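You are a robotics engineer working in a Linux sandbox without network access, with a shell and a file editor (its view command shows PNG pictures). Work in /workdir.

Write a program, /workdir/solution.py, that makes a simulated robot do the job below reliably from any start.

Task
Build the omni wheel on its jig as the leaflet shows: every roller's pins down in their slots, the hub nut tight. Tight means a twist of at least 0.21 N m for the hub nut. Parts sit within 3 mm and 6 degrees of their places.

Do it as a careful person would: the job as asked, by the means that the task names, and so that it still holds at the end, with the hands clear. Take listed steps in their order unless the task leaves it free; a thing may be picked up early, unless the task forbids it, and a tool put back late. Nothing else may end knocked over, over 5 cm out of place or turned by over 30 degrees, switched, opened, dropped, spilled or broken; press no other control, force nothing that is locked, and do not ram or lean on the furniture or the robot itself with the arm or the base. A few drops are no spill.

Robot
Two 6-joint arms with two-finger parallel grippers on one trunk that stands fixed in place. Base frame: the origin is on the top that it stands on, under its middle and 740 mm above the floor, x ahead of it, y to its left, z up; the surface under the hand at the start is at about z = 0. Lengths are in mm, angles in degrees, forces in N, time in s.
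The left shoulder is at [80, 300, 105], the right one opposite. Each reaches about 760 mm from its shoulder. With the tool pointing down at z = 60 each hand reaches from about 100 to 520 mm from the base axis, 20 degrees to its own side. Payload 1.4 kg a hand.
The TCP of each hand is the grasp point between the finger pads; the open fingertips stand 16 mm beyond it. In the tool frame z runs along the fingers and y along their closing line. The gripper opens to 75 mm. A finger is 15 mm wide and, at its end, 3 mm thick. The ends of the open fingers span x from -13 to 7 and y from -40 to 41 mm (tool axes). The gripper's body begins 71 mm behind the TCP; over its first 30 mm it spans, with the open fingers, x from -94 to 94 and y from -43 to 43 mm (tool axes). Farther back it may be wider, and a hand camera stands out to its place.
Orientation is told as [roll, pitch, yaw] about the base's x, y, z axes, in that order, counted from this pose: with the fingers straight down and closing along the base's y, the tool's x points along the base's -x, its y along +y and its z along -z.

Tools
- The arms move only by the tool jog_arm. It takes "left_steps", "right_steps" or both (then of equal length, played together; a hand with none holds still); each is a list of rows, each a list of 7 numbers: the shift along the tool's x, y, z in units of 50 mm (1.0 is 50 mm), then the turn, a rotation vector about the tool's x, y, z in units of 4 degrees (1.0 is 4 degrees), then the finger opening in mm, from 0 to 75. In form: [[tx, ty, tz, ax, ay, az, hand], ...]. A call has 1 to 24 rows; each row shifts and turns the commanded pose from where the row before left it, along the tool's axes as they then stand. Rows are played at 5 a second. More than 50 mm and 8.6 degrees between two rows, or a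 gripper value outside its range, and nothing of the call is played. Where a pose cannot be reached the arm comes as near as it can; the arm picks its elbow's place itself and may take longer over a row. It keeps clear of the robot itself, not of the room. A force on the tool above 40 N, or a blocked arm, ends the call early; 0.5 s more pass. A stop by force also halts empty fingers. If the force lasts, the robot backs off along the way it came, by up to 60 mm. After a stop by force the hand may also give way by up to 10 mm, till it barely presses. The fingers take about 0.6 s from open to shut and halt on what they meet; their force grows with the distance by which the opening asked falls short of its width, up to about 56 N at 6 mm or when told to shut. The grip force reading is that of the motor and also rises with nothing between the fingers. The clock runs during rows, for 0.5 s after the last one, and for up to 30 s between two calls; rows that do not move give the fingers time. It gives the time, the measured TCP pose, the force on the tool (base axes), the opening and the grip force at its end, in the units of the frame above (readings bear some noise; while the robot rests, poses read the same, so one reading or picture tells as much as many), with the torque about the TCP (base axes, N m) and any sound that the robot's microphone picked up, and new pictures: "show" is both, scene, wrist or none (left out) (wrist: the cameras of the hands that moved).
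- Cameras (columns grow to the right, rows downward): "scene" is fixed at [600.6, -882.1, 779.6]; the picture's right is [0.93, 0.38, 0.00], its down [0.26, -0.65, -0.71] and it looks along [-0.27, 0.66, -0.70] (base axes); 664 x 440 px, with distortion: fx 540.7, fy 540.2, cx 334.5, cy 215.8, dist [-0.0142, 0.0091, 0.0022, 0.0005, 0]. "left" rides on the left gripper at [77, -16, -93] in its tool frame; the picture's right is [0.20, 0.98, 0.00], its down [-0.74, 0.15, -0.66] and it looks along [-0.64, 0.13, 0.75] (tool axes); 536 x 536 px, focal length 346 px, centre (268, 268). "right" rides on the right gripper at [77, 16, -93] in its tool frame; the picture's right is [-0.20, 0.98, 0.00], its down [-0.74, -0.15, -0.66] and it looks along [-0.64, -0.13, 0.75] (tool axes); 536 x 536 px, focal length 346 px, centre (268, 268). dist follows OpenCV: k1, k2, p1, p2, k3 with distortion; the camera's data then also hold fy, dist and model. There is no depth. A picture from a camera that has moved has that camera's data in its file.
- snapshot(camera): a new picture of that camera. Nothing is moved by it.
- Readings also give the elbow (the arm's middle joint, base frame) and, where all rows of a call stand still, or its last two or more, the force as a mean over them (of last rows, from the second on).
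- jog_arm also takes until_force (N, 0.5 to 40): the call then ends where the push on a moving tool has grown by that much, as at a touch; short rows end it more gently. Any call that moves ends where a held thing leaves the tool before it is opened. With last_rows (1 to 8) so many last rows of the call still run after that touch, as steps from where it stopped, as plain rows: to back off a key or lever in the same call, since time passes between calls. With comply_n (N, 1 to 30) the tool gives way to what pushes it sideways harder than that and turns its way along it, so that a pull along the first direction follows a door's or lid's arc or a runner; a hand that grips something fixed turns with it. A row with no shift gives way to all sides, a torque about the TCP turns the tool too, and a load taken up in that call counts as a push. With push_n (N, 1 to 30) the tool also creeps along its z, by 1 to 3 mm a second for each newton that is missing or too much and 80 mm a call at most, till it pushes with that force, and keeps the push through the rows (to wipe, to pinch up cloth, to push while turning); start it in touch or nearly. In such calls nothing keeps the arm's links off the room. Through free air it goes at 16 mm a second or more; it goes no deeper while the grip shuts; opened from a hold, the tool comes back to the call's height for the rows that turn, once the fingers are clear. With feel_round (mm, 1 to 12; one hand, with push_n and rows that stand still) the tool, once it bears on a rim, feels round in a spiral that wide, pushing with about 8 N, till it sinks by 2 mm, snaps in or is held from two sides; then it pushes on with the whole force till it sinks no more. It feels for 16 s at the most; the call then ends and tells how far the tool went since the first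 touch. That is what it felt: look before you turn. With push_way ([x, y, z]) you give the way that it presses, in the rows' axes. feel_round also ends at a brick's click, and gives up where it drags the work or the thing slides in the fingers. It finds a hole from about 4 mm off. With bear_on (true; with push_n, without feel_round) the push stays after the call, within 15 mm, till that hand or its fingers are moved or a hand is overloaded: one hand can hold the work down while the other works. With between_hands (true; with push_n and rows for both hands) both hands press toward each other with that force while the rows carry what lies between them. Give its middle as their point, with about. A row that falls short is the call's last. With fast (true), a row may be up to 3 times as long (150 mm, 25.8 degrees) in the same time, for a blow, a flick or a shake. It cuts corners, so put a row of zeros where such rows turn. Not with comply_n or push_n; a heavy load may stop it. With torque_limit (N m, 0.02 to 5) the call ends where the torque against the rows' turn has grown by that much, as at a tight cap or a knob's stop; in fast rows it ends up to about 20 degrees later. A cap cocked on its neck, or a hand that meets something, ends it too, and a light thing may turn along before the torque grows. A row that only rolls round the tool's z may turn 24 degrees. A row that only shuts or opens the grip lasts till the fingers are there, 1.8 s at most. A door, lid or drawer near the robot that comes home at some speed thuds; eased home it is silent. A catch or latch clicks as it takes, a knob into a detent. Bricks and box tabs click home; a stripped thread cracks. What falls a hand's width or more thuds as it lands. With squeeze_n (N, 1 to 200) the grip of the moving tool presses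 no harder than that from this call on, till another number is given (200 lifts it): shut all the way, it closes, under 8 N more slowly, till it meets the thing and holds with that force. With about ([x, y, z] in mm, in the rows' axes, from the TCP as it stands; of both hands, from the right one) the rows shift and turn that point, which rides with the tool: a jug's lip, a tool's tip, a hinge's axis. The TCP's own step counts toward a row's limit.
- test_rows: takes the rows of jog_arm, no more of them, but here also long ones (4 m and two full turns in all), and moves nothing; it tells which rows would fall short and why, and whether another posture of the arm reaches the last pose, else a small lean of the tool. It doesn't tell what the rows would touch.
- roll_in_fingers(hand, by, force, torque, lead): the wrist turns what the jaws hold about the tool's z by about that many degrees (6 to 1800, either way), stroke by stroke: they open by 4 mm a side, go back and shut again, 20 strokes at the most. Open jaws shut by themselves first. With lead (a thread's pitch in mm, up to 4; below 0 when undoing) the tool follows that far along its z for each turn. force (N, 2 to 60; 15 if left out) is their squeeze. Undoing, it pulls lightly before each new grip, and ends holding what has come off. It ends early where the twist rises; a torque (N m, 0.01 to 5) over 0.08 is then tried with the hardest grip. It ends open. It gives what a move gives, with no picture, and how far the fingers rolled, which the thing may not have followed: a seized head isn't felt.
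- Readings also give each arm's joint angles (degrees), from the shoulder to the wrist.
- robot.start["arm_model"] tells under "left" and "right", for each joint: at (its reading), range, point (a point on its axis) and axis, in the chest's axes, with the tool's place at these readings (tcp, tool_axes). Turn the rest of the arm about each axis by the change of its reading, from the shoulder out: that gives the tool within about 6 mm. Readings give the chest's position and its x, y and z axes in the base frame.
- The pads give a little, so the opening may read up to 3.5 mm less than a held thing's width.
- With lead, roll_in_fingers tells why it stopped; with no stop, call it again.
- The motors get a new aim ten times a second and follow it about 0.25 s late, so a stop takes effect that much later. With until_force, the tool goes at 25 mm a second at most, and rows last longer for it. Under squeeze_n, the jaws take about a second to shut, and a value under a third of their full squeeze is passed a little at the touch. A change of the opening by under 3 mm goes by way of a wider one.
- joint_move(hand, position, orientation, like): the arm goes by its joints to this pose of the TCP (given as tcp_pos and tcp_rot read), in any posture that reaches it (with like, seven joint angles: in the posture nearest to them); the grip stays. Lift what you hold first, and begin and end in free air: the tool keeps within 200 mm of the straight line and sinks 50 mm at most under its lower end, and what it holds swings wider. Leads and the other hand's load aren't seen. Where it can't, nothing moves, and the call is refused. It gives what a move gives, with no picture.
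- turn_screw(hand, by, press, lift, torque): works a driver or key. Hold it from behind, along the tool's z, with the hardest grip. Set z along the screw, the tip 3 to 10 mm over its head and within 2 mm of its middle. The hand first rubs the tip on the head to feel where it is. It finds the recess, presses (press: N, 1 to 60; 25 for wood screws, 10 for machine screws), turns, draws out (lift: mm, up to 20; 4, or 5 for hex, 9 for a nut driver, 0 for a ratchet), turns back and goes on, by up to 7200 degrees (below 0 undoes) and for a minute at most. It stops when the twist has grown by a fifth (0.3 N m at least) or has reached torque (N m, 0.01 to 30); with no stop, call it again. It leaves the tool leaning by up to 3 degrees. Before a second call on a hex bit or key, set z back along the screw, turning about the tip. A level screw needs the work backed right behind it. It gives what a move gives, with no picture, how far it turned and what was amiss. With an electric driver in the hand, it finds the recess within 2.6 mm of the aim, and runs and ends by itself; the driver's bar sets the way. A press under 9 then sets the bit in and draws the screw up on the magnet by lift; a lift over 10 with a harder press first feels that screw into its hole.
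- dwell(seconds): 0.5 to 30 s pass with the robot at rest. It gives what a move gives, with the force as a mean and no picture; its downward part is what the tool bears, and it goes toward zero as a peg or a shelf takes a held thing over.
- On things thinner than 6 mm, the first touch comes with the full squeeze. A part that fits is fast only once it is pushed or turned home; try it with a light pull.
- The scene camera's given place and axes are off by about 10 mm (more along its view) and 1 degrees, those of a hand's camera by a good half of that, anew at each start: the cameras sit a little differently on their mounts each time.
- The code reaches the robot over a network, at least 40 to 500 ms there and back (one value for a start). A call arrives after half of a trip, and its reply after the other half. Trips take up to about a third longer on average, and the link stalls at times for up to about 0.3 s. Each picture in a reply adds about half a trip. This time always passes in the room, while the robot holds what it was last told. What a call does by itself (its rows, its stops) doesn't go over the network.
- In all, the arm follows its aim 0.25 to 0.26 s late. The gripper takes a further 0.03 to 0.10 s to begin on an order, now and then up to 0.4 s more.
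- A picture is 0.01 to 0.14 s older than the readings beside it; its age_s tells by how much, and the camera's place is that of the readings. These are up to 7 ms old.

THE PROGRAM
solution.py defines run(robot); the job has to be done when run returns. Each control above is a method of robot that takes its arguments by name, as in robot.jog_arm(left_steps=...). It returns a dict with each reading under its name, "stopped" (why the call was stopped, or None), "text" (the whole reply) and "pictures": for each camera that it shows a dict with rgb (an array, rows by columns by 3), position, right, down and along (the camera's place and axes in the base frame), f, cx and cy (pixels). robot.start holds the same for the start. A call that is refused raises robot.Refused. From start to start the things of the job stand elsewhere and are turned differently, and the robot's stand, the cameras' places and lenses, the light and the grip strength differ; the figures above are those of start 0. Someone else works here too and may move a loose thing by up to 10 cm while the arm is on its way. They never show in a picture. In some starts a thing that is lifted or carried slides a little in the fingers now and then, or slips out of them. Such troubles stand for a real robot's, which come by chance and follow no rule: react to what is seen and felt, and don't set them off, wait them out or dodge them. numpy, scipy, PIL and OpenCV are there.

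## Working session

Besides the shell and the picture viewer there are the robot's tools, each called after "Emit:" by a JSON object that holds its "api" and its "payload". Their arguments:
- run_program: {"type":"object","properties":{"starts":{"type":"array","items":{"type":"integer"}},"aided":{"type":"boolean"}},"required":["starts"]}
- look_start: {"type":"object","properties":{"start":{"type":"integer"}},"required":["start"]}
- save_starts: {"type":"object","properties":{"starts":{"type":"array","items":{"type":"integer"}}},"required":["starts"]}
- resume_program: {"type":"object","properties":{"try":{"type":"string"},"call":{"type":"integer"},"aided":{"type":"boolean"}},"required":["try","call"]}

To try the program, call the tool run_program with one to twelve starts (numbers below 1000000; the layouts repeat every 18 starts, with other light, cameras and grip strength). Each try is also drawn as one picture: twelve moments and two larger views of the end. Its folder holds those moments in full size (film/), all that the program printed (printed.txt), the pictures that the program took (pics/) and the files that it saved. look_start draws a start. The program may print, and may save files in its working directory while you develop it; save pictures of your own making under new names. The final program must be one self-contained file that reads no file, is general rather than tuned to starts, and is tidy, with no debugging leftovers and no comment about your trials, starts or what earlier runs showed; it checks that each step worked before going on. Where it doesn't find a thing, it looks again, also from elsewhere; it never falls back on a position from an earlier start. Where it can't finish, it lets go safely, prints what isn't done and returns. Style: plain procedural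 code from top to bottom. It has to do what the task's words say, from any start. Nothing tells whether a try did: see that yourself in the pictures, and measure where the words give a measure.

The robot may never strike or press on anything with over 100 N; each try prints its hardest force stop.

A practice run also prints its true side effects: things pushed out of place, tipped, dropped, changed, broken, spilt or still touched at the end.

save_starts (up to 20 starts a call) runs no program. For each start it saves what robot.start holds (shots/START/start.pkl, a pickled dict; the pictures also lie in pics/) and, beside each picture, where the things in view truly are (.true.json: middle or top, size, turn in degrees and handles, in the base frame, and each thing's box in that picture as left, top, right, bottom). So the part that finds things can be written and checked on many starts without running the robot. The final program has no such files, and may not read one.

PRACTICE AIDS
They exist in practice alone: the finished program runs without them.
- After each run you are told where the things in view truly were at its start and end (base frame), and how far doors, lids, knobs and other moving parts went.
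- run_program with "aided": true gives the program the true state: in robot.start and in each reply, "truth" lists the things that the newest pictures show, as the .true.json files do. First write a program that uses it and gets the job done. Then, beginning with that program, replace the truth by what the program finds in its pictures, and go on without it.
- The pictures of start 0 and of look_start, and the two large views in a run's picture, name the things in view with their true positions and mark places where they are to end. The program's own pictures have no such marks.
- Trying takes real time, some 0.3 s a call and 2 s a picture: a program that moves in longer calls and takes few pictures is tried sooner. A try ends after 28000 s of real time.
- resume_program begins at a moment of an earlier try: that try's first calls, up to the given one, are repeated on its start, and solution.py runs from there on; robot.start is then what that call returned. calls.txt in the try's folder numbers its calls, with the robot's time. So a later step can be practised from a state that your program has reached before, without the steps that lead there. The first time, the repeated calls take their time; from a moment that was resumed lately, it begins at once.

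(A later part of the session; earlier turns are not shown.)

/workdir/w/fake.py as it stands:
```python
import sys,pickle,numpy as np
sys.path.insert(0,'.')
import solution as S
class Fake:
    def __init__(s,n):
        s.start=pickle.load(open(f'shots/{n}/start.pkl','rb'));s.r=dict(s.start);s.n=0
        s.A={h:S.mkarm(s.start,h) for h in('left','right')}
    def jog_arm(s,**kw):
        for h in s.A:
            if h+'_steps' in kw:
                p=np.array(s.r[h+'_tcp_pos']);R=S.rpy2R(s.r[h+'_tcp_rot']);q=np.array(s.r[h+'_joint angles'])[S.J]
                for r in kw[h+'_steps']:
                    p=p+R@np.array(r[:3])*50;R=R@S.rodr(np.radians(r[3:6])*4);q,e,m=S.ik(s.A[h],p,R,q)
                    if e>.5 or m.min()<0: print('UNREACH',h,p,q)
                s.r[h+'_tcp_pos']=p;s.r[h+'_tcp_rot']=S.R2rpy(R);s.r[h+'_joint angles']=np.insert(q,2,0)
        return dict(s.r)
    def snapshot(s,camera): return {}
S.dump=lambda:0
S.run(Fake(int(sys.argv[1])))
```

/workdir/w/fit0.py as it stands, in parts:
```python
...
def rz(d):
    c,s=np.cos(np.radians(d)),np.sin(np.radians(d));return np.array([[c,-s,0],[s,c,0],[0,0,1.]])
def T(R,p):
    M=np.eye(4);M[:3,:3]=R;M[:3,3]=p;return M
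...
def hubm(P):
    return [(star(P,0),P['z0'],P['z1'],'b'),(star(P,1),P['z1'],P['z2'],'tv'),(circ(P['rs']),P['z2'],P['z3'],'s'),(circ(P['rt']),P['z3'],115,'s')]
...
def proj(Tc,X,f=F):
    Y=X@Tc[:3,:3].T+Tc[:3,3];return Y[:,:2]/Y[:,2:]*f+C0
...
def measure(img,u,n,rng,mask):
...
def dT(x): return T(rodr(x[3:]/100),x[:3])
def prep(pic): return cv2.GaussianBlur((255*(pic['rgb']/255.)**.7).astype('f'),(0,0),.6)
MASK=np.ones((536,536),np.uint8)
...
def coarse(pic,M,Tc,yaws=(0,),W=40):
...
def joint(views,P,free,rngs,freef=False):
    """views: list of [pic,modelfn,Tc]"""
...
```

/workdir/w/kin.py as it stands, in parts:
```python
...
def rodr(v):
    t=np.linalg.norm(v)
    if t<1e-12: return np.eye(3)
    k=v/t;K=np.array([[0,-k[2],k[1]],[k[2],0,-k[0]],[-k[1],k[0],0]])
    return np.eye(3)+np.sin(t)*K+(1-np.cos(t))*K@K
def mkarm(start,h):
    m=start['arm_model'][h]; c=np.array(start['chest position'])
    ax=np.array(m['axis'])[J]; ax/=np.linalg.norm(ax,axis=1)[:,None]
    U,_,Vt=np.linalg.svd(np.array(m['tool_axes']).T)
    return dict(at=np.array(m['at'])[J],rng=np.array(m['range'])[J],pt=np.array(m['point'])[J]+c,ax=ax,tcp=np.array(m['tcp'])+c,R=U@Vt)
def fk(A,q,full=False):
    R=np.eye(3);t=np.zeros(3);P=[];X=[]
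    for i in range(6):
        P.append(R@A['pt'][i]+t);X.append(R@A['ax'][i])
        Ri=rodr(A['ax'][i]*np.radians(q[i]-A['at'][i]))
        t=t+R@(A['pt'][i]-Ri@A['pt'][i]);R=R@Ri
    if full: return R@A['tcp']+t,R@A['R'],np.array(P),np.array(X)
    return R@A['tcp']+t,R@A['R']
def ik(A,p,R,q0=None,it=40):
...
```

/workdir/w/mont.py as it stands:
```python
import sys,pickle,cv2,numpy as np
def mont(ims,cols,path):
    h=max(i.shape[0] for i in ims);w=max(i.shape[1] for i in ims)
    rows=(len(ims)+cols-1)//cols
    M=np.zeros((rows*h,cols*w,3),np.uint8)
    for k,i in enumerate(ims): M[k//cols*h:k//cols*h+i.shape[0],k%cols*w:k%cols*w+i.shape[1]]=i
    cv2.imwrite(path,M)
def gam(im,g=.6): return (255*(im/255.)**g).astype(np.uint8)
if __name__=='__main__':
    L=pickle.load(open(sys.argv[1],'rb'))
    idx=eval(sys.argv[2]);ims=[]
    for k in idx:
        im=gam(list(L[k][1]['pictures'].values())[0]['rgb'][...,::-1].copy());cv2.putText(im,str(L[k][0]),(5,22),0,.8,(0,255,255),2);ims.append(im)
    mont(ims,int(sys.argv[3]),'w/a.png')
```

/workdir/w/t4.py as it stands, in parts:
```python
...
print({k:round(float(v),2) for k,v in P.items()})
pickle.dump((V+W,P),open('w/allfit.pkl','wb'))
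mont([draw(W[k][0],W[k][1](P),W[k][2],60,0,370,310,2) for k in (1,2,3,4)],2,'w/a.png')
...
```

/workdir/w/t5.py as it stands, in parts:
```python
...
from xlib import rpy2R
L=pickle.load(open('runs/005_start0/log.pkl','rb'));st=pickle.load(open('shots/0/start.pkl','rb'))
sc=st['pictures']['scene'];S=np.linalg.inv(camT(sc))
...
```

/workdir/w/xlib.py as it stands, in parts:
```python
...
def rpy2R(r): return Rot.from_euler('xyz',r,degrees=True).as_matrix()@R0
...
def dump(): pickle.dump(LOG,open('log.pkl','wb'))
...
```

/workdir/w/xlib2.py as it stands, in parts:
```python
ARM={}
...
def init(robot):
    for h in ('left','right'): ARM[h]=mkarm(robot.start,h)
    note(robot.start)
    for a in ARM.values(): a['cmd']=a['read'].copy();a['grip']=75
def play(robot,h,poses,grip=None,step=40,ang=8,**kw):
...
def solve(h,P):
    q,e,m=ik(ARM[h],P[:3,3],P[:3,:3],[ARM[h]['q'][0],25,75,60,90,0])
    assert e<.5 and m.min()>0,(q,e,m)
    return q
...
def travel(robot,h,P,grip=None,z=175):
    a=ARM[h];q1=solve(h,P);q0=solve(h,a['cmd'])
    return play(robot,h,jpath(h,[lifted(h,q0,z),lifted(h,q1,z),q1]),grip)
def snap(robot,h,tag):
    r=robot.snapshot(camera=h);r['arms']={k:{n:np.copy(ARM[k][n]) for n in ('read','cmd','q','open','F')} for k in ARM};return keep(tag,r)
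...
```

View /workdir/w/a.png

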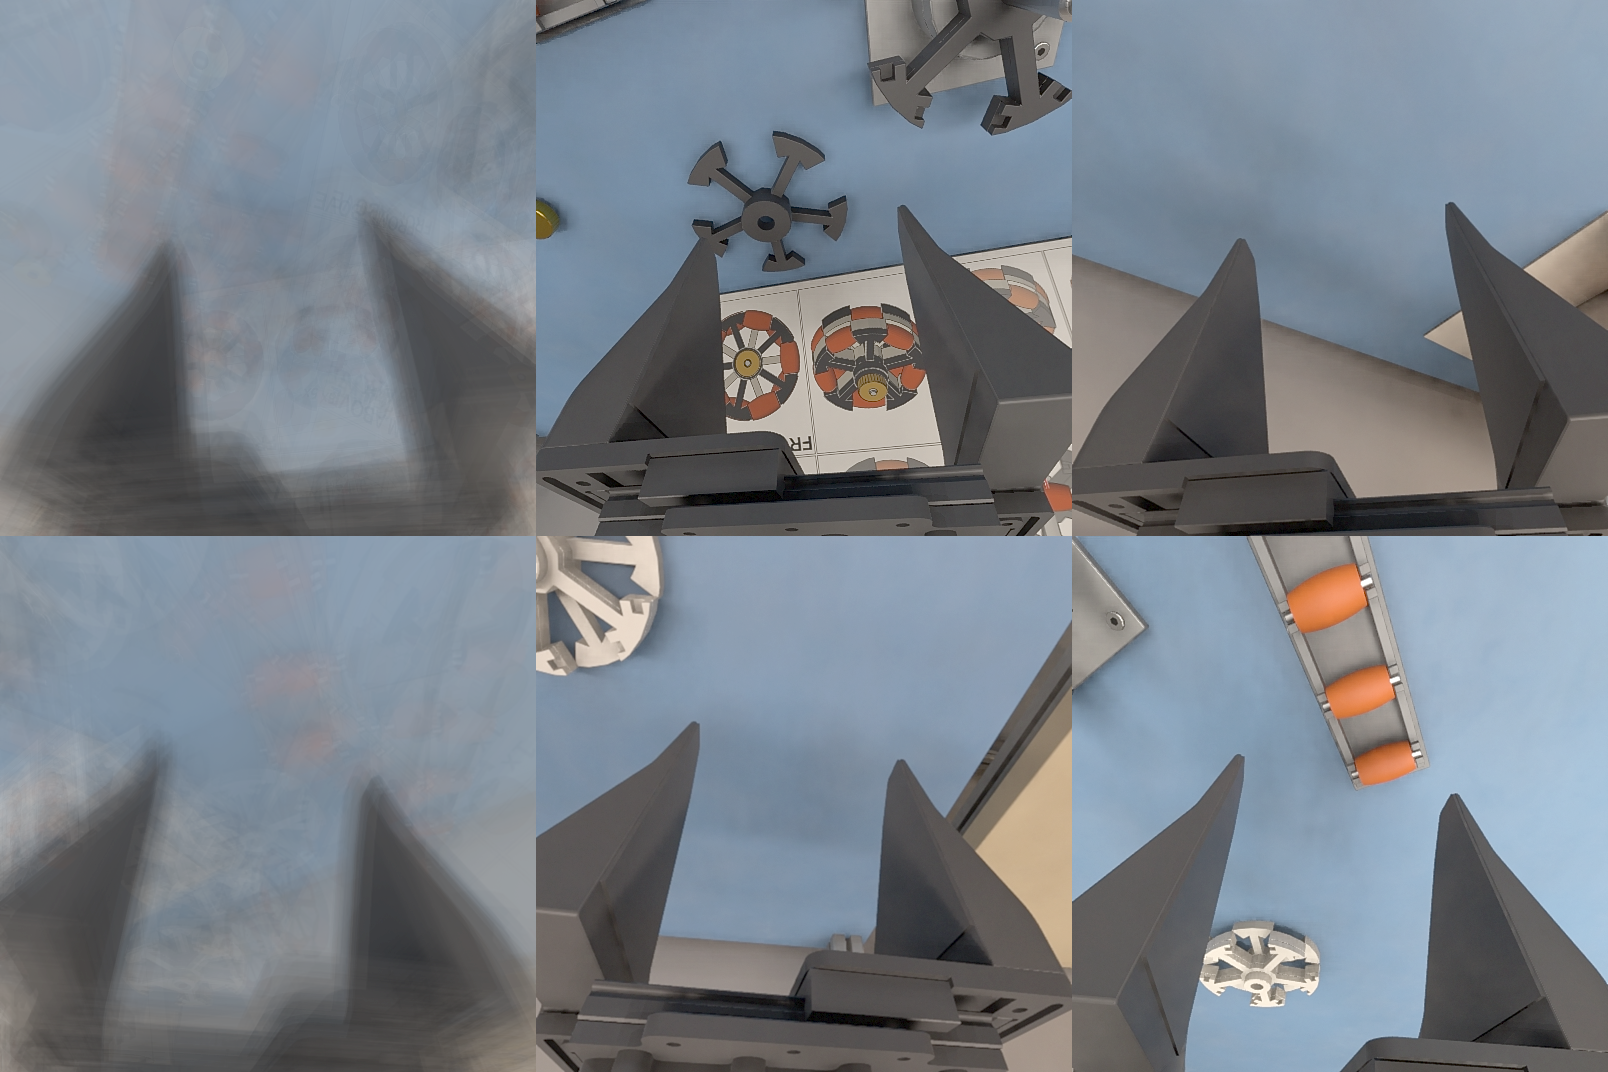

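```bash
cd /workdir; cat > w/t7.py <<'E'
from fit0 import *
L=pickle.load(open('runs/005_start0/log.pkl','rb'))
al=np.array([-.6430,-.1331,.7542]);ri=np.array([-.2028,.9792,0]);U,_,Vt=np.linalg.svd(np.array([ri,np.cross(al,ri),al]).T)
X0=T(U@Vt,[77.5,16.1,-93.5]);Xi=np.linalg.inv(X0);print(X0.round(4))
def tri(obs):
    r=least_squares(lambda X:np.concatenate([proj(Xi,np.array([[X[0],s*(X[1]+o/2),X[2]]]))[0]-u for s,o,u in obs]),[0,0,0.]);print(r.x.round(1),np.abs(r.fun).max().round(1));return r.x
V=[tri([(-1,75,(164,241)),(-1,35,(214,231)),(1,35,(306,213))]),
tri([(-1,75,(157,242)),(-1,35,(207,231)),(1,35,(314,212)),(1,0,(263,222)),(-1,0,(255,222))]),
tri([(-1,75,(127,291)),(-1,35,(180,283)),(1,35,(340,257)),(1,75,(402,243)),(1,0,(279,268)),(-1,0,(237,274))]),
tri([(-1,75,(25,402)),(-1,35,(100,387)),(1,35,(463,373)),(1,0,(368,384))]),
tri([(-1,75,(175,262)),(-1,35,(222,252))]),
tri([(-1,75,(189,449)),(-1,35,(239,442))]),
tri([(-1,75,(80,418)),(-1,35,(160,408))]),
tri([(1,75,(478,410)),(1,35,(368,420)),(1,0,(270,433))]),
tri([(1,35,(477,410)),(1,0,(377,422))]),
tri([(-1,75,(245,452)),(-1,35,(345,443)),(-1,0,(445,430))]),]
V=np.array(V[:6]);V[5]=V[4]+(V[5]-V[4])*.85
SEG=[(1,2),(2,3),(0,4),(4,5),(0,1)]
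views=[]
for k in range(5): views.append([prep(L[k][1]['pictures']['right']),float(L[k][1]['arms']['right']['open']),0])
G=[np.zeros(6)]
for s in range(1,36):
    st=pickle.load(open(f'shots/{s}/start.pkl','rb'))
    for h in ('right','left'):
        im=prep(st['pictures'][h]);views.append([np.ascontiguousarray(im[:,::-1]) if h=='left' else im,st[h+'_opening'],len(G)]);G.append(np.zeros(6))
G=np.array(G)
def pts(V,o):
    A=[];B=[];S=[]
    for s in (-1,1):
        W=(V+[0,o/2,0])*[1,s,1]
        for j,(a,b) in enumerate(SEG):
            if s==1 and j in(2,3) and o<50 or o<10 and j in(2,3): continue
            n=[14,24,6,30,2][j]
            for t in np.linspace(.12,.88,n) if n>2 else (.4,.6): A.append(W[a]);B.append(W[b]);S.append(t)
    A,B,S=map(np.array,(A,B,S));return A+(B-A)*S[:,None],A,B
def cam(g): return np.linalg.inv(T(X0[:3,:3]@rodr(np.radians(g[3:])),X0[:3,3]+g[:3]))
ALL=np.ones((536,536),bool)
def meas(v,g,rng):
    X,A,B=pts(V,v[1]);C=cam(g);t=proj(C,B)-proj(C,A);t/=np.linalg.norm(t,axis=1)[:,None];n=np.c_[-t[:,1],t[:,0]];u=proj(C,X)
    d,ok=measure(v[0],u,n,rng,ALL);return u+n*d[:,None],n,ok
def rs(V,g,v,m): return ((proj(cam(g),pts(V,v[1])[0])-m[0])*m[1]).sum(1)[m[2]]
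rg=np.random.default_rng(0)
for v in views[5:]:
    gx=cv2.Sobel(v[0],-1,1,0)/8;gy=cv2.Sobel(v[0],-1,0,1)/8;E=cv2.GaussianBlur(np.minimum(np.sqrt((gx**2+gy**2).sum(2)),14),(0,0),2)
    X=pts(V,v[1])[0];best=-1
    for g in np.c_[rg.normal(0,4.5,(5000,3)),np.zeros((5000,3))]:
        u=np.int32(np.clip(proj(cam(g),X)+.5,0,535));s=E[u[:,1],u[:,0]].mean()
        if s>best: best=s;G[v[2]]=g
for it,rng in enumerate((6,4,3,2,2,2,2)):
    M=[meas(v,G[v[2]],rng) for v in views]
    for j in range(len(G)):
        G[j]=least_squares(lambda g:np.r_[np.concatenate([rs(V,g,v,m) for v,m in zip(views,M) if v[2]==j]),g[:3]/10,g[3:]/1.],G[j],loss='cauchy',f_scale=max(.4,rng/5)).x
    if it>0:
        sub=list(range(5))+list(range(5,len(views),3));mean=np.median(G[1:],0)
        def f(x):
            Vn=V+x[:18].reshape(6,3);return np.r_[np.concatenate([rs(Vn,G[views[i][2]]+(x[18:24] if i<5 else 0),views[i],M[i]) for i in sub]),x[:18]/3]
        x=least_squares(f,np.zeros(24),loss='cauchy',f_scale=.4,max_nfev=8).x;V=V+x[:18].reshape(6,3);G[0]+=x[18:]
        sh=G[1:,:3].mean(0)*[1,0,1];V-=sh;G[:,:3]-=sh
    print(it,G[1:].mean(0).round(2),G[1:].std(0).round(2),G[0].round(2))
print(V.round(2).tolist());print(np.round([np.mean(np.abs(rs(V,G[v[2]],v,m))<.6) for v,m in zip(views,M)],2));print(np.abs(G).max(0))
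pickle.dump((V,G),open('w/fing.pkl','wb'))
o=[]
for i in (0,2,6):
    v=views[i];im=cv2.resize(np.uint8(v[0][180:480,20:520,::-1]),None,fx=1.3,fy=1.3)
    for p in proj(cam(G[v[2]]),pts(V,v[1])[0]): cv2.circle(im,tuple(np.int32((p-[20,180]+.5)*1.3)),1,(0,0,255),-1)
    o.append(im)
mont(o,3,'w/a.png')
E
time python3 w/t7.py
```

```text
[[ -0.2028  -0.7385  -0.643   77.5   ]
 [  0.9792  -0.153   -0.1331  16.1   ]
 [ -0.      -0.6566   0.7542 -93.5   ]
 [  0.       0.       0.       1.    ]]
[12.  -1.2  7.8] 1.6
[12.5  1.3  7.3] 1.7
[ 11.1   5.9 -16. ] 8.1
[  5.1  25.2 -50.3] 16.0
[-3.1  1.5 14.1] 1.1
[-53.3   4.4 -38.6] 1.3
[  8.5   5.5 -55.5] 0.8
[ 11.8   3.3 -64.1] 3.3
[ 11.4  23.1 -63.9] 1.4
[  8.5 -34.6 -65.9] 3.2
0 [ 1.99 -4.95 -7.92  1.13  1.73 -1.25] [4.49 4.26 5.44 0.78 1.71 0.66] [-3.1   4.36 -1.52  1.04 -2.18  0.  ]
1 [-0.   -5.58  0.    1.06  1.97 -1.33] [4.59 4.87 5.42 0.8  1.9  0.66] [-4.77  3.88  4.35  1.23 -1.8  -0.04]
2 [ 0.   -6.34 -0.    0.9   2.33 -1.43] [4.52 3.33 5.53 0.68 1.14 0.43] [-4.96  3.61  4.12  1.16 -1.58  0.06]
3 [-0.   -6.45  0.    0.83  2.38 -1.44] [4.5  2.94 5.67 0.64 0.96 0.39] [-4.75  3.56  3.41  1.16 -1.44  0.23]
4 [ 0.   -6.59  0.    0.79  2.45 -1.46] [4.57 2.65 5.84 0.69 0.87 0.37] [-4.58  3.26  2.3   1.34 -1.19  0.32]
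5 [ 0.   -6.43 -0.    0.75  2.39 -1.44] [4.57 2.82 6.01 0.84 0.94 0.39] [-4.4   2.96  1.83  1.37 -1.02  0.32]
6 [ 0.   -6.29  0.    0.76  2.34 -1.4 ] [4.54 2.87 6.01 0.85 0.93 0.4 ] [-4.35  2.86  1.71  1.39 -0.96  0.34]
[[7.62, -0.83, 16.05], [7.27, 2.59, 18.99], [6.23, 8.06, -9.67], [5.07, 23.57, -44.97], [-8.7, -0.08, 10.31], [-47.4, 5.09, -14.37]]
[0.35 0.77 0.66 0.64 0.21 0.97 0.97 0.97 0.97 0.98 0.97 0.87 0.95 0.91
 0.96 0.9  0.97 0.96 0.94 0.92 0.95 0.77 0.94 0.94 0.94 0.97 0.98 0.94
 0.97 0.95 0.96 0.94 0.95 0.94 0.82 0.94 0.95 0.95 0.97 0.96 0.69 0.94
 0.95 0.84 0.8  0.94 0.96 0.92 0.89 0.9  0.96 0.95 0.97 0.96 0.97 0.86
 0.95 0.94 0.96 0.95 0.95 0.87 0.97 0.94 0.86 0.9  0.87 0.97 0.98 0.76
 0.88 0.95 0.97 0.95 0.95]
[11.00275764 11.34872672 19.12795444  4.60794047  3.82722848  2.73741628]
real	0m24.952s
user	0m28.708s
sys	0m0.433s
```

View /workdir/w/a.png

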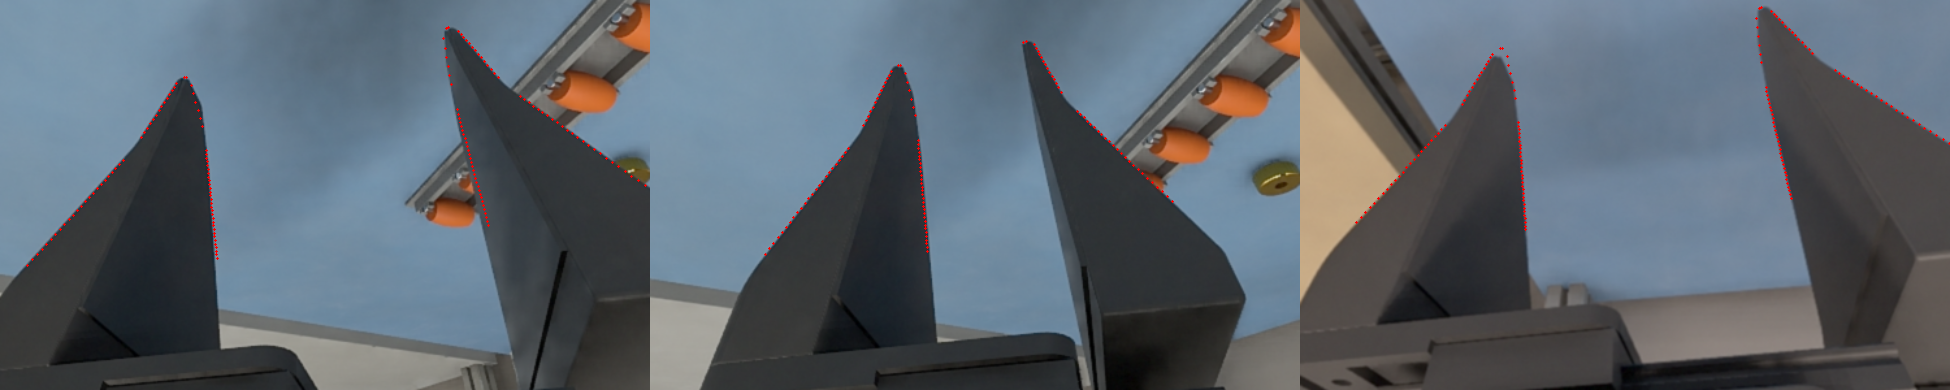

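```bash
cd /workdir; python3 - <<'E'
s=open('w/t7.py').read()
a=s.index("V=[tri(");b=s.index("SEG=")
s=s[:a]+'''
VA=[tri([(-1,75,(164,241)),(-1,35,(214,231))]),tri([(-1,75,(157,242)),(-1,35,(207,231)),(-1,0,(255,222))]),tri([(-1,75,(127,291)),(-1,35,(180,283)),(-1,0,(237,274))]),
tri([(-1,75,(25,402)),(-1,35,(100,387)),(-1,0,(166,378))]),tri([(-1,75,(175,262)),(-1,35,(222,252))]),tri([(-1,75,(189,449)),(-1,35,(239,442))])]
VB=[tri([(1,75,(362,204)),(1,35,(306,213))]),tri([(1,75,(371,202)),(1,35,(314,212)),(1,0,(263,222))]),tri([(1,35,(340,257)),(1,75,(402,243)),(1,0,(279,268))]),
tri([(1,35,(463,373)),(1,0,(368,384))]),tri([(1,75,(364,235)),(1,35,(311,243))]),tri([(1,75,(417,475)),(1,35,(358,480))])]
V=np.array([VA,VB])
'''+s[b:]
s=s.replace("W=(V+[0,o/2,0])*[1,s,1]","W=(V[(s+1)//2]+[0,o/2,0])*[1,s,1]").replace("s==1 and j in(2,3) and o<50 or o<10 and j in(2,3)","o<20 and j in(2,3)")
a=s.index("for it,rng");b=s.index("print(V.round")
s=s[:a]+'''
from scipy.sparse import lil_matrix
Vinit=V.copy()
for it,rng in enumerate((8,6,4,3,2,2,2)):
    M=[meas(v,G[v[2]],rng) for v in views]
    def f(x):
        Vn=V+x[:36].reshape(2,6,3);Gn=G+x[36:].reshape(-1,6);P={o:pts(Vn,o)[0] for o in set(v[1] for v in views)}
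        r=[((proj(cam(Gn[v[2]]),P[v[1]])-m[0])*m[1]).sum(1)[m[2]] for v,m in zip(views,M)]
        fs=max(.4,rng/5);r=np.concatenate(r);r=np.sign(r)*fs*np.sqrt(np.log1p((r/fs)**2))
        return np.r_[r,(Gn/[3.5,3.5,3.5,.4,.4,.4]).ravel()*.6,(Vn-Vinit).ravel()/15]
    x=np.zeros(36+G.size);own=np.concatenate([np.full(m[2].sum(),v[2]) for v,m in zip(views,M)]+[np.repeat(np.arange(len(G)),6),np.full(36,-1)])
    for k in range(8):
        r=f(x);Jm=np.zeros((len(r),len(x)))
        for i in range(36): d=np.zeros_like(x);d[i]=1e-3;Jm[:,i]=(f(x+d)-r)/1e-3
        for i in range(6):
            d=np.zeros_like(x);d[36+i::6]=1e-3;c=(f(x+d)-r)/1e-3;w=np.where(own>=0)[0];Jm[w,36+6*own[w]+i]=c[w]
        dx=-np.linalg.solve(Jm.T@Jm+1e-3*np.eye(len(x)),Jm.T@r);st_=1
        while st_>.01 and (f(x+st_*dx)**2).sum()>(r**2).sum(): st_/=2
        x+=st_*dx
    V=V+x[:36].reshape(2,6,3);G=G+x[36:].reshape(-1,6)
    print(it,G[1:].mean(0).round(2),G[1:].std(0).round(2),G[0].round(2))
'''+s[b:]
open('w/t7.py','w').write(s)
E
time python3 w/t7.py
```

```text
[[ -0.2028  -0.7385  -0.643   77.5   ]
 [  0.9792  -0.153   -0.1331  16.1   ]
 [ -0.      -0.6566   0.7542 -93.5   ]
 [  0.       0.       0.       1.    ]]
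[ 8.3  1.1 12.8] 0.6
[10.8  2.3  9.8] 1.6
[  7.9   8.6 -12.7] 3.0
[ 10.6  21.8 -49.9] 4.7
[-3.1  1.5 14.1] 1.1
[-53.3   4.4 -38.6] 1.3
[ 8.4 -1.4 14.2] 0.4
[11.3  1.   9.5] 1.1
[  7.6   5.8 -11.4] 3.4
[ 13.8  22.8 -57.7] 0.5
[-4.4 -1.3 12.8] 0.3
[-62.    2.2 -50.9] 0.4
0 [ 0.59  0.78  0.14  0.01  0.04 -0.01] [4.28 3.5  5.15 0.4  0.37 0.33] [-1.75  2.22  1.07  0.24 -0.06  0.38]
1 [ 0.42  0.69  0.05  0.    0.04 -0.02] [4.32 3.4  5.35 0.39 0.33 0.31] [-2.13  1.62  0.24  0.5   0.14  0.45]
2 [0.77 0.96 0.15 0.01 0.06 0.  ] [4.4  3.46 5.41 0.38 0.28 0.3 ] [-1.64  2.02  0.37  0.43  0.12  0.48]
3 [0.82 1.19 0.17 0.02 0.08 0.  ] [4.42 3.48 5.41 0.38 0.27 0.3 ] [-1.52  2.27  0.42  0.4   0.13  0.48]
4 [0.97 1.6  0.21 0.03 0.1  0.  ] [4.41 3.46 5.43 0.36 0.26 0.3 ] [-1.39  2.72  0.42  0.42  0.14  0.48]
5 [1.05 1.63 0.23 0.03 0.1  0.  ] [4.4  3.46 5.44 0.35 0.26 0.3 ] [-1.3   2.7   0.41  0.43  0.17  0.48]
6 [1.03 1.57 0.22 0.03 0.11 0.  ] [4.41 3.46 5.44 0.35 0.26 0.3 ] [-1.32  2.66  0.44  0.42  0.16  0.48]
[[[6.8, -1.65, 15.78], [7.77, 0.93, 16.04], [7.85, 5.72, -11.24], [8.12, 24.0, -55.81], [-4.79, -2.3, 13.98], [-50.45, 0.4, -37.46]], [[5.53, 1.91, 17.6], [8.02, 4.5, 15.91], [8.19, 9.35, -12.2], [8.46, 29.03, -60.0], [-10.54, 1.62, 6.41], [-62.48, 5.13, -50.91]]]
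[0.94 0.97 0.96 0.97 0.09 0.97 0.94 0.96 0.93 0.96 0.97 0.9  0.97 0.95
 0.96 0.96 0.99 0.95 0.98 0.98 0.97 0.95 0.95 0.98 0.95 0.96 0.97 0.96
 0.95 0.97 0.97 0.97 0.95 0.96 0.81 0.97 0.97 0.96 0.95 0.94 0.63 0.94
 0.97 0.97 0.95 0.97 0.96 0.92 0.92 0.94 0.98 0.96 0.97 0.95 0.97 0.93
 0.96 0.94 0.95 0.96 0.96 0.93 0.97 0.97 0.93 0.96 0.98 0.97 0.98 0.99
 0.91 0.95 0.97 0.97 0.97]
[11.68868624 11.14587171 15.67047279  0.67812625  0.95077407  0.73147042]
real	0m22.391s
user	0m29.014s
sys	0m0.546s
```

View /workdir/w/a.png

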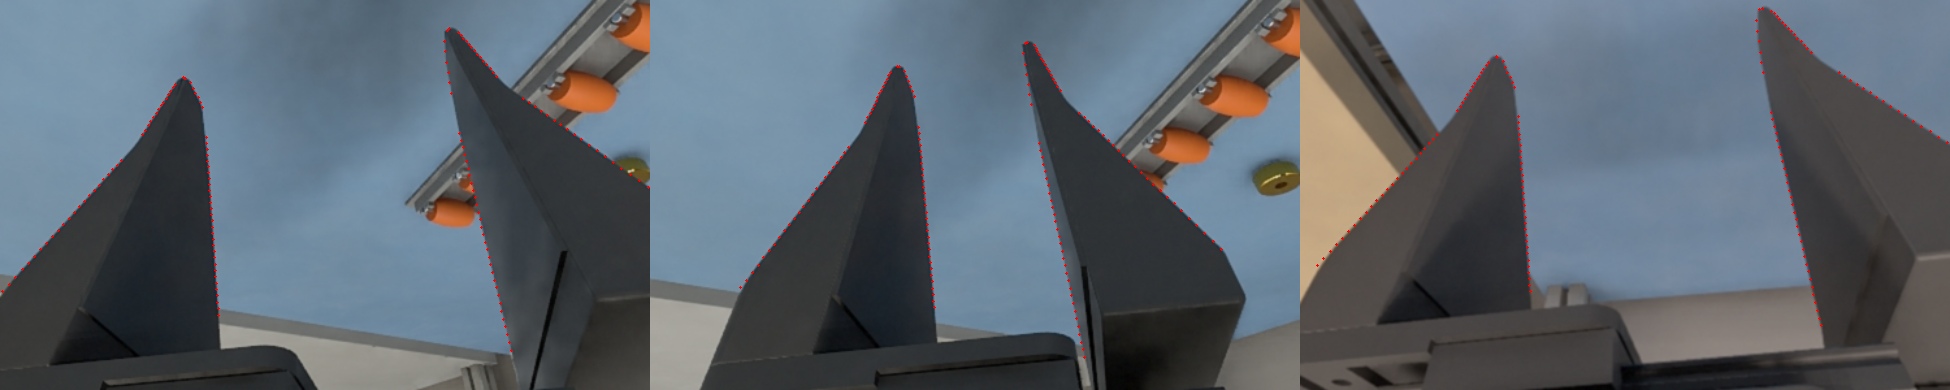

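```bash
cd /workdir; cat > w/t8.py <<'E'
from fit0 import *
from xlib import rpy2R
import re,ast
V,P=pickle.load(open('w/allfit.pkl','rb'));_,G=pickle.load(open('w/fing.pkl','rb'))
al=np.array([-.6430,-.1331,.7542]);ri=np.array([-.2028,.9792,0]);U,_,Vt=np.linalg.svd(np.array([ri,np.cross(al,ri),al]).T)
X=T(U@Vt@rodr(np.radians(G[0,3:])),np.array([77.5,16.1,-93.5])+G[0,:3]-[.8,1.8,0])
st=pickle.load(open('shots/0/start.pkl','rb'));A=mkarm(st,'right')
obs=[]
for k,l in enumerate(open('runs/003_start0/printed.txt').read().split('t=')[1:]):
    m=re.match(r'\S+ p=(\[.*?\]) r=(\[.*?\]).*q=(\[.*?\])',l)
    if m and len(obs)<13:
        p,r,q=map(ast.literal_eval,m.groups());qq=ik(A,np.array(p),rpy2R(r),np.array(q)[J])[0];obs.append(qq)
Ws=[T(rz(-45),[416,-147,0])]*8+[T(rz(91),[311,-1,0])]*4+[T(rz(-84),[575,-194,0])]
idx=[0,1,2,3,4,5,6,7,8,9,10,12]
def grav(q):
    p,R,Pp,Ax=fk(A,q,True);cs=[(1,(Pp[1]+Pp[2])/2,1.5),(2,(Pp[2]+Pp[3])/2,1.),(3,Pp[4],.5),(4,Pp[5],.4),(5,Pp[5]+R[:,2]*50,.7)]
    return np.array([sum(np.cross(c-Pp[j],[0,0,-9.8*m])@Ax[j] for l,c,m in cs if l>=j) for j in range(6)])/1000
print(grav(obs[0]))
def res(x,mode):
    r=[]
    for i in idx:
        q=obs[i]+x[:6]+(x[6:12]*grav(obs[i]) if mode>0 else 0);p,R=fk(A,q);o=0 if i<8 else 1 if i<12 else 2
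        W=Ws[i]@T(rz(x[12+3*o]),[x[13+3*o],x[14+3*o],0]);Xc=X@T(rodr(np.radians(x[21:24])),x[24:27])
        E=np.linalg.inv(W)@T(R,p)@Xc@V[i][2];c=np.array([0,0,50 if i<8 else 15,1])
        r.append(np.r_[(E@c-c)[:3],np.degrees(Rot.from_matrix(E[:3,:3]).as_rotvec())*3])
    return np.array(r)
print('raw',res(np.zeros(27),0).round(1))
for mode in (0,1):
    x=least_squares(lambda x:np.r_[res(x,mode).ravel()/.5,x[:6]/2,x[6:12]/1,x[12:21]/.7,x[21:24]/.4,x[24:]/.7],np.zeros(27)).x
    print(x.round(2));print(res(x,mode).round(1))
# roller
L=pickle.load(open('runs/005_start0/log.pkl','rb'))
def rpts(eye,hl,re):
    k=(11-re)/hl**2;x=np.linspace(-hl+1,hl-1,20);r=11-k*x*x;dr=-2*k*x;rho=np.hypot(*eye[1:]);tc=np.arctan2(eye[2],eye[1]);w=np.arccos((r+dr*(eye[0]-x))/rho)
    Pn=[np.c_[x,r*np.cos(tc+s*w),r*np.sin(tc+s*w)] for s in(-1,1)]
    for s in (-1,1):
        t=np.linspace(-1.1,1.1,12)+tc+(np.pi if s*eye[0]>hl else 0);Pn.append(np.c_[np.full(12,s*hl),re*np.cos(t),re*np.sin(t)])
    return Pn
for k,c,yaw in ((8,[463,-328,16],58),(9,[463,-328,16],58),(10,[308,-262,16],43)):
    pic=L[k][1]['pictures']['right'];im=pic['rgb'].astype('f');og=cv2.GaussianBlur(im[...,0]-im[...,2],(0,0),.6)[...,None].repeat(3,2)
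    Tc=np.linalg.inv(L[k][1]['arms']['right']['read']@X)@T(rz(yaw),c)
    n,lab,stt,cen=cv2.connectedComponentsWithStats(np.uint8(og[...,0]>40));u=proj(Tc,np.zeros((1,3)))[0];j=np.argmin(np.linalg.norm(cen[1:]-u,axis=1)+1e3*(stt[1:,4]<500))+1
    Tc[:2,3]+=(cen[j]-u)*Tc[2,3]/F;sh=np.array([16.5,8.6])
    for rng in (6,4,2,2):
        eye=np.linalg.inv(Tc)[:3,3];uu=[proj(Tc,p) for p in rpts(eye,*sh)];t=np.vstack([np.gradient(a,axis=0) for a in uu]);t/=np.linalg.norm(t,axis=1)[:,None];nn=np.c_[-t[:,1],t[:,0]];uu=np.vstack(uu)
        d,ok=measure(og,uu,nn,rng,MASK);uu+=nn*d[:,None]
        x=least_squares(lambda x:np.r_[((proj(Tc@dT(x[:6]),np.vstack(rpts(eye,*(sh+x[6:]))))-uu)*nn).sum(1)[ok],x[3]*10,x[4]/5],np.zeros(8),loss='soft_l1',f_scale=.3)
        Tc=Tc@dT(x.x[:6]);sh+=x.x[6:]
    print(sh,np.abs(x.fun).mean(),(L[k][1]['arms']['right']['read']@X@Tc)[:3,[0,3]].T.round(2))
E
python3 w/t8.py
```

```text
[ 0.00000000e+00  9.77113778e+00  5.46760841e+00  4.66818012e-01
 -9.81953016e-04 -3.05794141e-07]
raw [[ 5.3 -4.1 -0.1 -4.6 -2.5 -0.4]
 [ 9.2 -3.9  0.7 -4.5 -3.2 -1.1]
 [10.5 -3.2 -0.7 -4.9 -3.6 -1.8]
 [ 3.  -2.2 -2.6 -5.1 -1.8 -0.5]
 [ 5.3 -1.3 -4.7 -5.  -1.1 -1.2]
 [ 5.  -2.6 -3.7 -3.5 -1.6 -2.2]
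 [10.1 -1.1  4.1 -4.  -3.4 -0.6]
 [ 4.2 -1.9 -7.  -9.7 -2.4 -1.7]
 [-3.8 -2.1  5.1 -1.2  3.9  0.6]
 [-4.  -7.9  3.8 -1.5  3.2 -0.9]
 [-0.5 -3.4 -1.  -0.8  4.5 -0.6]
 [ 0.2 -0.2 -1.  -1.8 -4.2 -1.9]]
[-0.37 -0.31  0.68 -1.35 -1.87 -0.83  0.    0.    0.   -0.    0.   -0.
  0.75  2.62  3.47  0.88  2.16 -3.28  0.71 -1.65  2.65  0.1   0.01 -0.34
  0.46  1.92  0.24]
[[ 0.1  0.5 -0.1 -0.5  0.7  0.4]
 [ 1.4  0.4 -0.5 -0.4  0.2 -0.2]
 [ 1.2 -0.  -1.4 -0.6 -0.3 -0.5]
 [-1.3  0.8 -0.9 -0.6  1.3  0.5]
 [-0.2  0.3 -1.9 -0.   1.7  0.3]
 [-0.5  0.3 -1.9 -0.1 -0.1 -0.1]
 [ 0.3  0.2 -0.4 -1.5  1.2  0.4]
 [ 0.4 -0.9 -2.4 -3.4 -1.2 -0.6]
 [ 1.1  0.2  4.3  0.9 -1.4  0.3]
 [-0.1 -1.8  2.4  0.5 -2.  -0.3]
 [ 0.1 -0.   1.8  0.3 -1.1  0.2]
 [-0.8  1.4  1.1  0.5 -0.9  0.1]]
[-0.38 -1.95  4.97 -1.8  -1.89 -0.86 -0.    0.12 -0.66  0.96 -1.32 -0.
  0.79  1.87  1.59  0.93  0.57 -1.91  0.76 -1.52  1.37 -0.06  0.08 -0.34
  0.53  1.31  1.64]
[[ 0.1  0.7 -1.3 -0.8  0.9  0.4]
 [ 0.9  0.5 -0.6 -0.1  0.4 -0.1]
 [ 0.6 -0.5 -0.1  0.1 -0.1 -0.4]
 [-0.9  0.6 -1.2 -0.6  1.   0.4]
 [-0.1 -0.4 -0.8  0.3  1.1  0.3]
 [-0.5  0.4  1.   0.6 -0.4 -0.1]
 [ 1.7 -0.4  0.8 -0.8  0.8  0.3]
 [-0.9 -0.2 -1.2 -2.6 -1.5 -0.5]
 [ 1.8 -0.5  1.6  1.3 -1.1  0.3]
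 [-0.8 -1.1  2.   0.9 -2.  -0.2]
 [-0.8  0.6  1.2  0.3 -0.6  0.1]
 [-0.8  0.7 -0.4 -0.8 -1.   0.1]]
[16.83941072  8.65893115] 0.0866075763642332 [[ 5.3000e-01  8.5000e-01 -5.0000e-02]
 [ 4.6244e+02 -3.2840e+02  1.2650e+01]]
[15.67526528  9.34784543] 0.1893401270403511 [[ 5.4000e-01  8.2000e-01 -1.8000e-01]
 [ 4.6310e+02 -3.2728e+02  1.4640e+01]]
[16.82061443  8.62403942] 0.10018261700377044 [[ 7.2000e-01  6.9000e-01 -5.0000e-02]
 [ 3.0541e+02 -2.6595e+02  1.7400e+01]]
```

```bash
cd /workdir; cat > w/x3.py <<'E'
def QP(h,q):
    p,R=fk(ARM[h],q);return T(R,p)
def run(robot):
    init(robot);h='right';rg=np.random.default_rng(1)
    P=T(rpy2R([0,0,-45+72-180+90+72]),[416+49*np.cos(np.radians(99)),-147+49*np.sin(np.radians(99)),100])
    P=T(rpy2R([0,0,81]),[416+55*np.cos(np.radians(171)),-147+55*np.sin(np.radians(171)),95])
    U=P.copy();U[2,3]=150
    travel(robot,h,U,30);play(robot,h,[P],step=15);q0=solve(h,P);print(q0)
    snap(robot,h,('start',q0))
    d=np.zeros(6);A=np.array([.7,.6,.6,1.2,1.5,2.5]);ph=rg.uniform(0,6,6)
    for k in range(36):
        d=A*np.sin(ph*min(k/3,1)+k*2*np.pi/np.array([18,14,16,12,20,15]))
        play(robot,h,[QP(h,q0+d)]);snap(robot,h,('w',q0+d))
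    for k in range(12):
        d=A*rg.uniform(-1,1,6)*.6;mode=k%3
        if mode==0: seq=[1,-.85,.7,-.55,.4,-.25,.1,0]
        elif mode==1: seq=np.repeat([.8,-.65,.5,-.4,.3,-.2,.1,0],2)
        else: seq=[.6,-.6,.5,-.5,.4,-.4,.3,-.3,.2,-.2,.1,-.1,0]
        play(robot,h,[QP(h,q0+d+A*s) for s in seq]);snap(robot,h,(f'd{mode}',q0+d))
    play(robot,h,[U],step=15)
    dump()
E
cat w/kin.py w/xlib.py w/xlib2.py w/x3.py > solution.py; python3 w/fake.py 0
```

```text
[ 33.63485409  21.97276409  85.12736302  72.90287506  89.99711327
 -47.36876468]
```

Emit:
{"api": "run_program", "payload": {"starts": [0,18]}}

```text
start 0: the program ran to its end; ended at 92 s after 100 calls; force stops 0; side effects: none; picture: runs/006_start0/film.png
truly, at the start (base frame, mm): middle spoke plate middle [311.0, -1.0, 16.0], turned 127.0 degrees; cover plate middle [575.0, -194.0, 10.0], turned -48.0 degrees; roller middle [183.0, -127.0, 16.0], turned -47.0 degrees; roller middle [215.0, -161.0, 16.0], turned -47.0 degrees; roller middle [246.0, -195.0, 16.0], turned -47.0 degrees; roller middle [277.0, -229.0, 16.0], turned -47.0 degrees; roller middle [308.0, -262.0, 16.0], turned -47.0 degrees; roller middle [463.0, -328.0, 16.0], turned -32.0 degrees; roller middle [502.0, -352.0, 16.0], turned -32.0 degrees; roller middle [541.0, -376.0, 16.0], turned -32.0 degrees; roller middle [580.0, -400.0, 16.0], turned -32.0 degrees; roller middle [619.0, -425.0, 16.0], turned -32.0 degrees; hub nut middle [614.0, -293.0, 8.0], turned 165.0 degrees; wheel hub middle [416.0, -147.0, 72.0], turned -45.0 degrees; roller holder middle [541.0, -376.0, 9.0], turned -32.0 degrees; roller holder middle [246.0, -195.0, 9.0], turned -47.0 degrees
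truly, at the end (base frame, mm): middle spoke plate middle [311.0, -1.0, 16.0], turned 127.0 degrees; cover plate middle [575.0, -194.0, 10.0], turned -48.0 degrees; roller middle [183.0, -127.0, 16.0], turned -47.0 degrees; roller middle [215.0, -161.0, 16.0], turned -47.0 degrees; roller middle [246.0, -195.0, 16.0], turned -47.0 degrees; roller middle [277.0, -229.0, 16.0], turned -47.0 degrees; roller middle [308.0, -262.0, 16.0], turned -47.0 degrees; roller middle [463.0, -328.0, 16.0], turned -32.0 degrees; roller middle [502.0, -352.0, 16.0], turned -32.0 degrees; roller middle [541.0, -376.0, 16.0], turned -32.0 degrees; roller middle [580.0, -400.0, 16.0], turned -32.0 degrees; roller middle [619.0, -425.0, 16.0], turned -32.0 degrees; hub nut middle [614.0, -293.0, 8.0], turned 165.0 degrees; wheel hub middle [416.0, -147.0, 72.0], turned -45.0 degrees; roller holder middle [246.0, -195.0, 9.0], turned -47.0 degrees; leaflet middle [582.0, 113.0, 133.0], turned -42.0 degrees
[ 33.6348541   21.97276263  85.12736536  72.90287321  89.99711339
 -47.36876494]

start 18: the program ran to its end; ended at 101 s after 100 calls; force stops 0; side effects: none; picture: runs/006_start18/film.png
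truly, at the start (base frame, mm): middle spoke plate middle [311.0, -1.0, 16.0], turned 127.0 degrees; cover plate middle [575.0, -194.0, 10.0], turned -48.0 degrees; roller middle [183.0, -127.0, 16.0], turned -47.0 degrees; roller middle [215.0, -161.0, 16.0], turned -47.0 degrees; roller middle [246.0, -195.0, 16.0], turned -47.0 degrees; roller middle [277.0, -229.0, 16.0], turned -47.0 degrees; roller middle [308.0, -262.0, 16.0], turned -47.0 degrees; roller middle [463.0, -328.0, 16.0], turned -32.0 degrees; roller middle [502.0, -352.0, 16.0], turned -32.0 degrees; roller middle [541.0, -376.0, 16.0], turned -32.0 degrees; roller middle [580.0, -400.0, 16.0], turned -32.0 degrees; roller middle [619.0, -425.0, 16.0], turned -32.0 degrees; hub nut middle [614.0, -293.0, 8.0], turned 165.0 degrees; wheel hub middle [416.0, -147.0, 72.0], turned -45.0 degrees; roller holder middle [541.0, -376.0, 9.0], turned -32.0 degrees; roller holder middle [246.0, -195.0, 9.0], turned -47.0 degrees
truly, at the end (base frame, mm): middle spoke plate middle [311.0, -1.0, 16.0], turned 127.0 degrees; cover plate middle [575.0, -194.0, 10.0], turned -48.0 degrees; roller middle [183.0, -127.0, 16.0], turned -47.0 degrees; roller middle [215.0, -161.0, 16.0], turned -47.0 degrees; roller middle [246.0, -195.0, 16.0], turned -47.0 degrees; roller middle [277.0, -229.0, 16.0], turned -47.0 degrees; roller middle [308.0, -262.0, 16.0], turned -47.0 degrees; roller middle [463.0, -328.0, 16.0], turned -32.0 degrees; roller middle [502.0, -352.0, 16.0], turned -32.0 degrees; roller middle [541.0, -376.0, 16.0], turned -32.0 degrees; roller middle [580.0, -400.0, 16.0], turned -32.0 degrees; roller middle [619.0, -425.0, 16.0], turned -32.0 degrees; hub nut middle [614.0, -293.0,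 8.0], turned 165.0 degrees; wheel hub middle [416.0, -147.0, 72.0], turned -45.0 degrees; roller holder middle [246.0, -195.0, 9.0], turned -47.0 degrees; leaflet middle [582.0, 113.0, 133.0], turned -42.0 degrees
[ 33.60987695  21.92279546  85.18298902  72.89721738  89.99711321
 -47.39377959]
```

```bash
ls /workdir/runs
```

```text
002_start0
003_start0
005_start0
006_start0
006_start18
```

```bash
cd /workdir; ls runs runs/006_start0 | head -20; cat > w/t9.py <<'E'
from fit0 import *
import fit0
V,P=pickle.load(open('w/allfit.pkl','rb'));_,G=pickle.load(open('w/fing.pkl','rb'))
al=np.array([-.6430,-.1331,.7542]);ri=np.array([-.2028,.9792,0]);U,_,Vt=np.linalg.svd(np.array([ri,np.cross(al,ri),al]).T)
out={}
for s in (0,18):
    g=G[0 if s==0 else 2*s-1]
    X=T(U@Vt@rodr(np.radians(g[3:])),np.array([77.5,16.1,-93.5])+g[:3]-[.8,1.8,0])
    st=pickle.load(open(f'shots/{s}/start.pkl','rb'));A=mkarm(st,'right')
    L=pickle.load(open(f'runs/006_start{s}/log.pkl','rb'));W=T(rz(-45),[416,-147,0])
    im=L[0][1]['pictures']['right']['rgb'];m=np.ones((536,536),np.uint8);cv2.fillPoly(m,[np.int32([[30,440],[190,225],[230,220],[255,430],[335,440],[285,200],[330,195],[536,380],[536,536],[30,536]])],0);fit0.MASK=m>0
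    rows=[];E=None
    for tag,r in L:
        pic=r['pictures']['right'];a=r['arms']['right'];C=np.linalg.inv(a['read']@X)
        v=[pic,hubm,coarse(pic,hubm(P),C@W) if E is None else C@E]
        sys.stdout=open('/dev/null','w');joint([v],P,[],[6,3,2,1.5] if E is None else [5,3,1.5]);sys.stdout=sys.__stdout__
        E=np.linalg.inv(C)@v[2];Tt=W@np.linalg.inv(X@v[2])
        qr=ik(A,a['read'][:3,3],a['read'][:3,:3],a['q'])[0];qt=ik(A,Tt[:3,3],Tt[:3,:3],a['q'])[0]
        rows.append(np.r_[tag[1],a['q'],qr,qt,a['cmd'][:3,3],a['read'][:3,3],Tt[:3,3],a['F']])
    out[s]=np.array(rows)
pickle.dump(out,open('w/dyn.pkl','wb'))
E
time python3 w/t9.py; cat > w/plot.py <<'E'
import cv2,numpy as np
def plot(curves,title,w=480,h=200):
    im=np.full((h,w,3),255,np.uint8);al=np.concatenate(curves);lo,hi=al.min(),al.max();hi+=1e-6
    f=lambda y:(h-8-(y-lo)/(hi-lo)*(h-26))
    cv2.line(im,(0,int(f(0))),(w,int(f(0))),(200,200,200),1)
    for c,col in zip(curves,[(0,0,0),(255,0,0),(0,0,255),(0,160,0)]):
        p=np.int32(np.c_[np.linspace(5,w-5,len(c)),f(np.array(c))]);cv2.polylines(im,[p],False,col,1,cv2.LINE_AA)
        for x in p: cv2.circle(im,tuple(x),2,col,-1)
    cv2.putText(im,f'{title} {lo:.2f}..{hi:.2f}',(5,13),0,.45,(0,0,0),1);return im
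E
cat > w/t10.py <<'E'
from fit0 import *;from plot import *
D=pickle.load(open('w/dyn.pkl','rb'));o=[]
for j in range(6):
    for s in (0,18):
        d=D[s];q0=d[0,j];t=d[:,18+j]-q0;off=(t-(d[:,12+j]-q0)).mean()
        o.append(plot([d[:,j]-q0,d[:,12+j]-q0,t-off],f's{s} j{j} off {off:.2f}',800,190))
for j in range(3):
    for s in (0,18):
        d=D[s];e=d[:,30+j]-d[:,27+j];o.append(plot([d[:,27+j]-d[:,24+j],e-e.mean()],f's{s} xyz{j} read-cmd, true-read {e.mean():.1f}',800,190))
mont(o,2,'w/a.png')
E
python3 w/t10.py
```

```text
runs:
002_start0
003_start0
005_start0
006_start0
006_start18

runs/006_start0:
calls.txt
film
film.png
log.pkl
pics
printed.txt
solution.py
real	0m11.290s
user	0m11.024s
sys	0m0.291s
```

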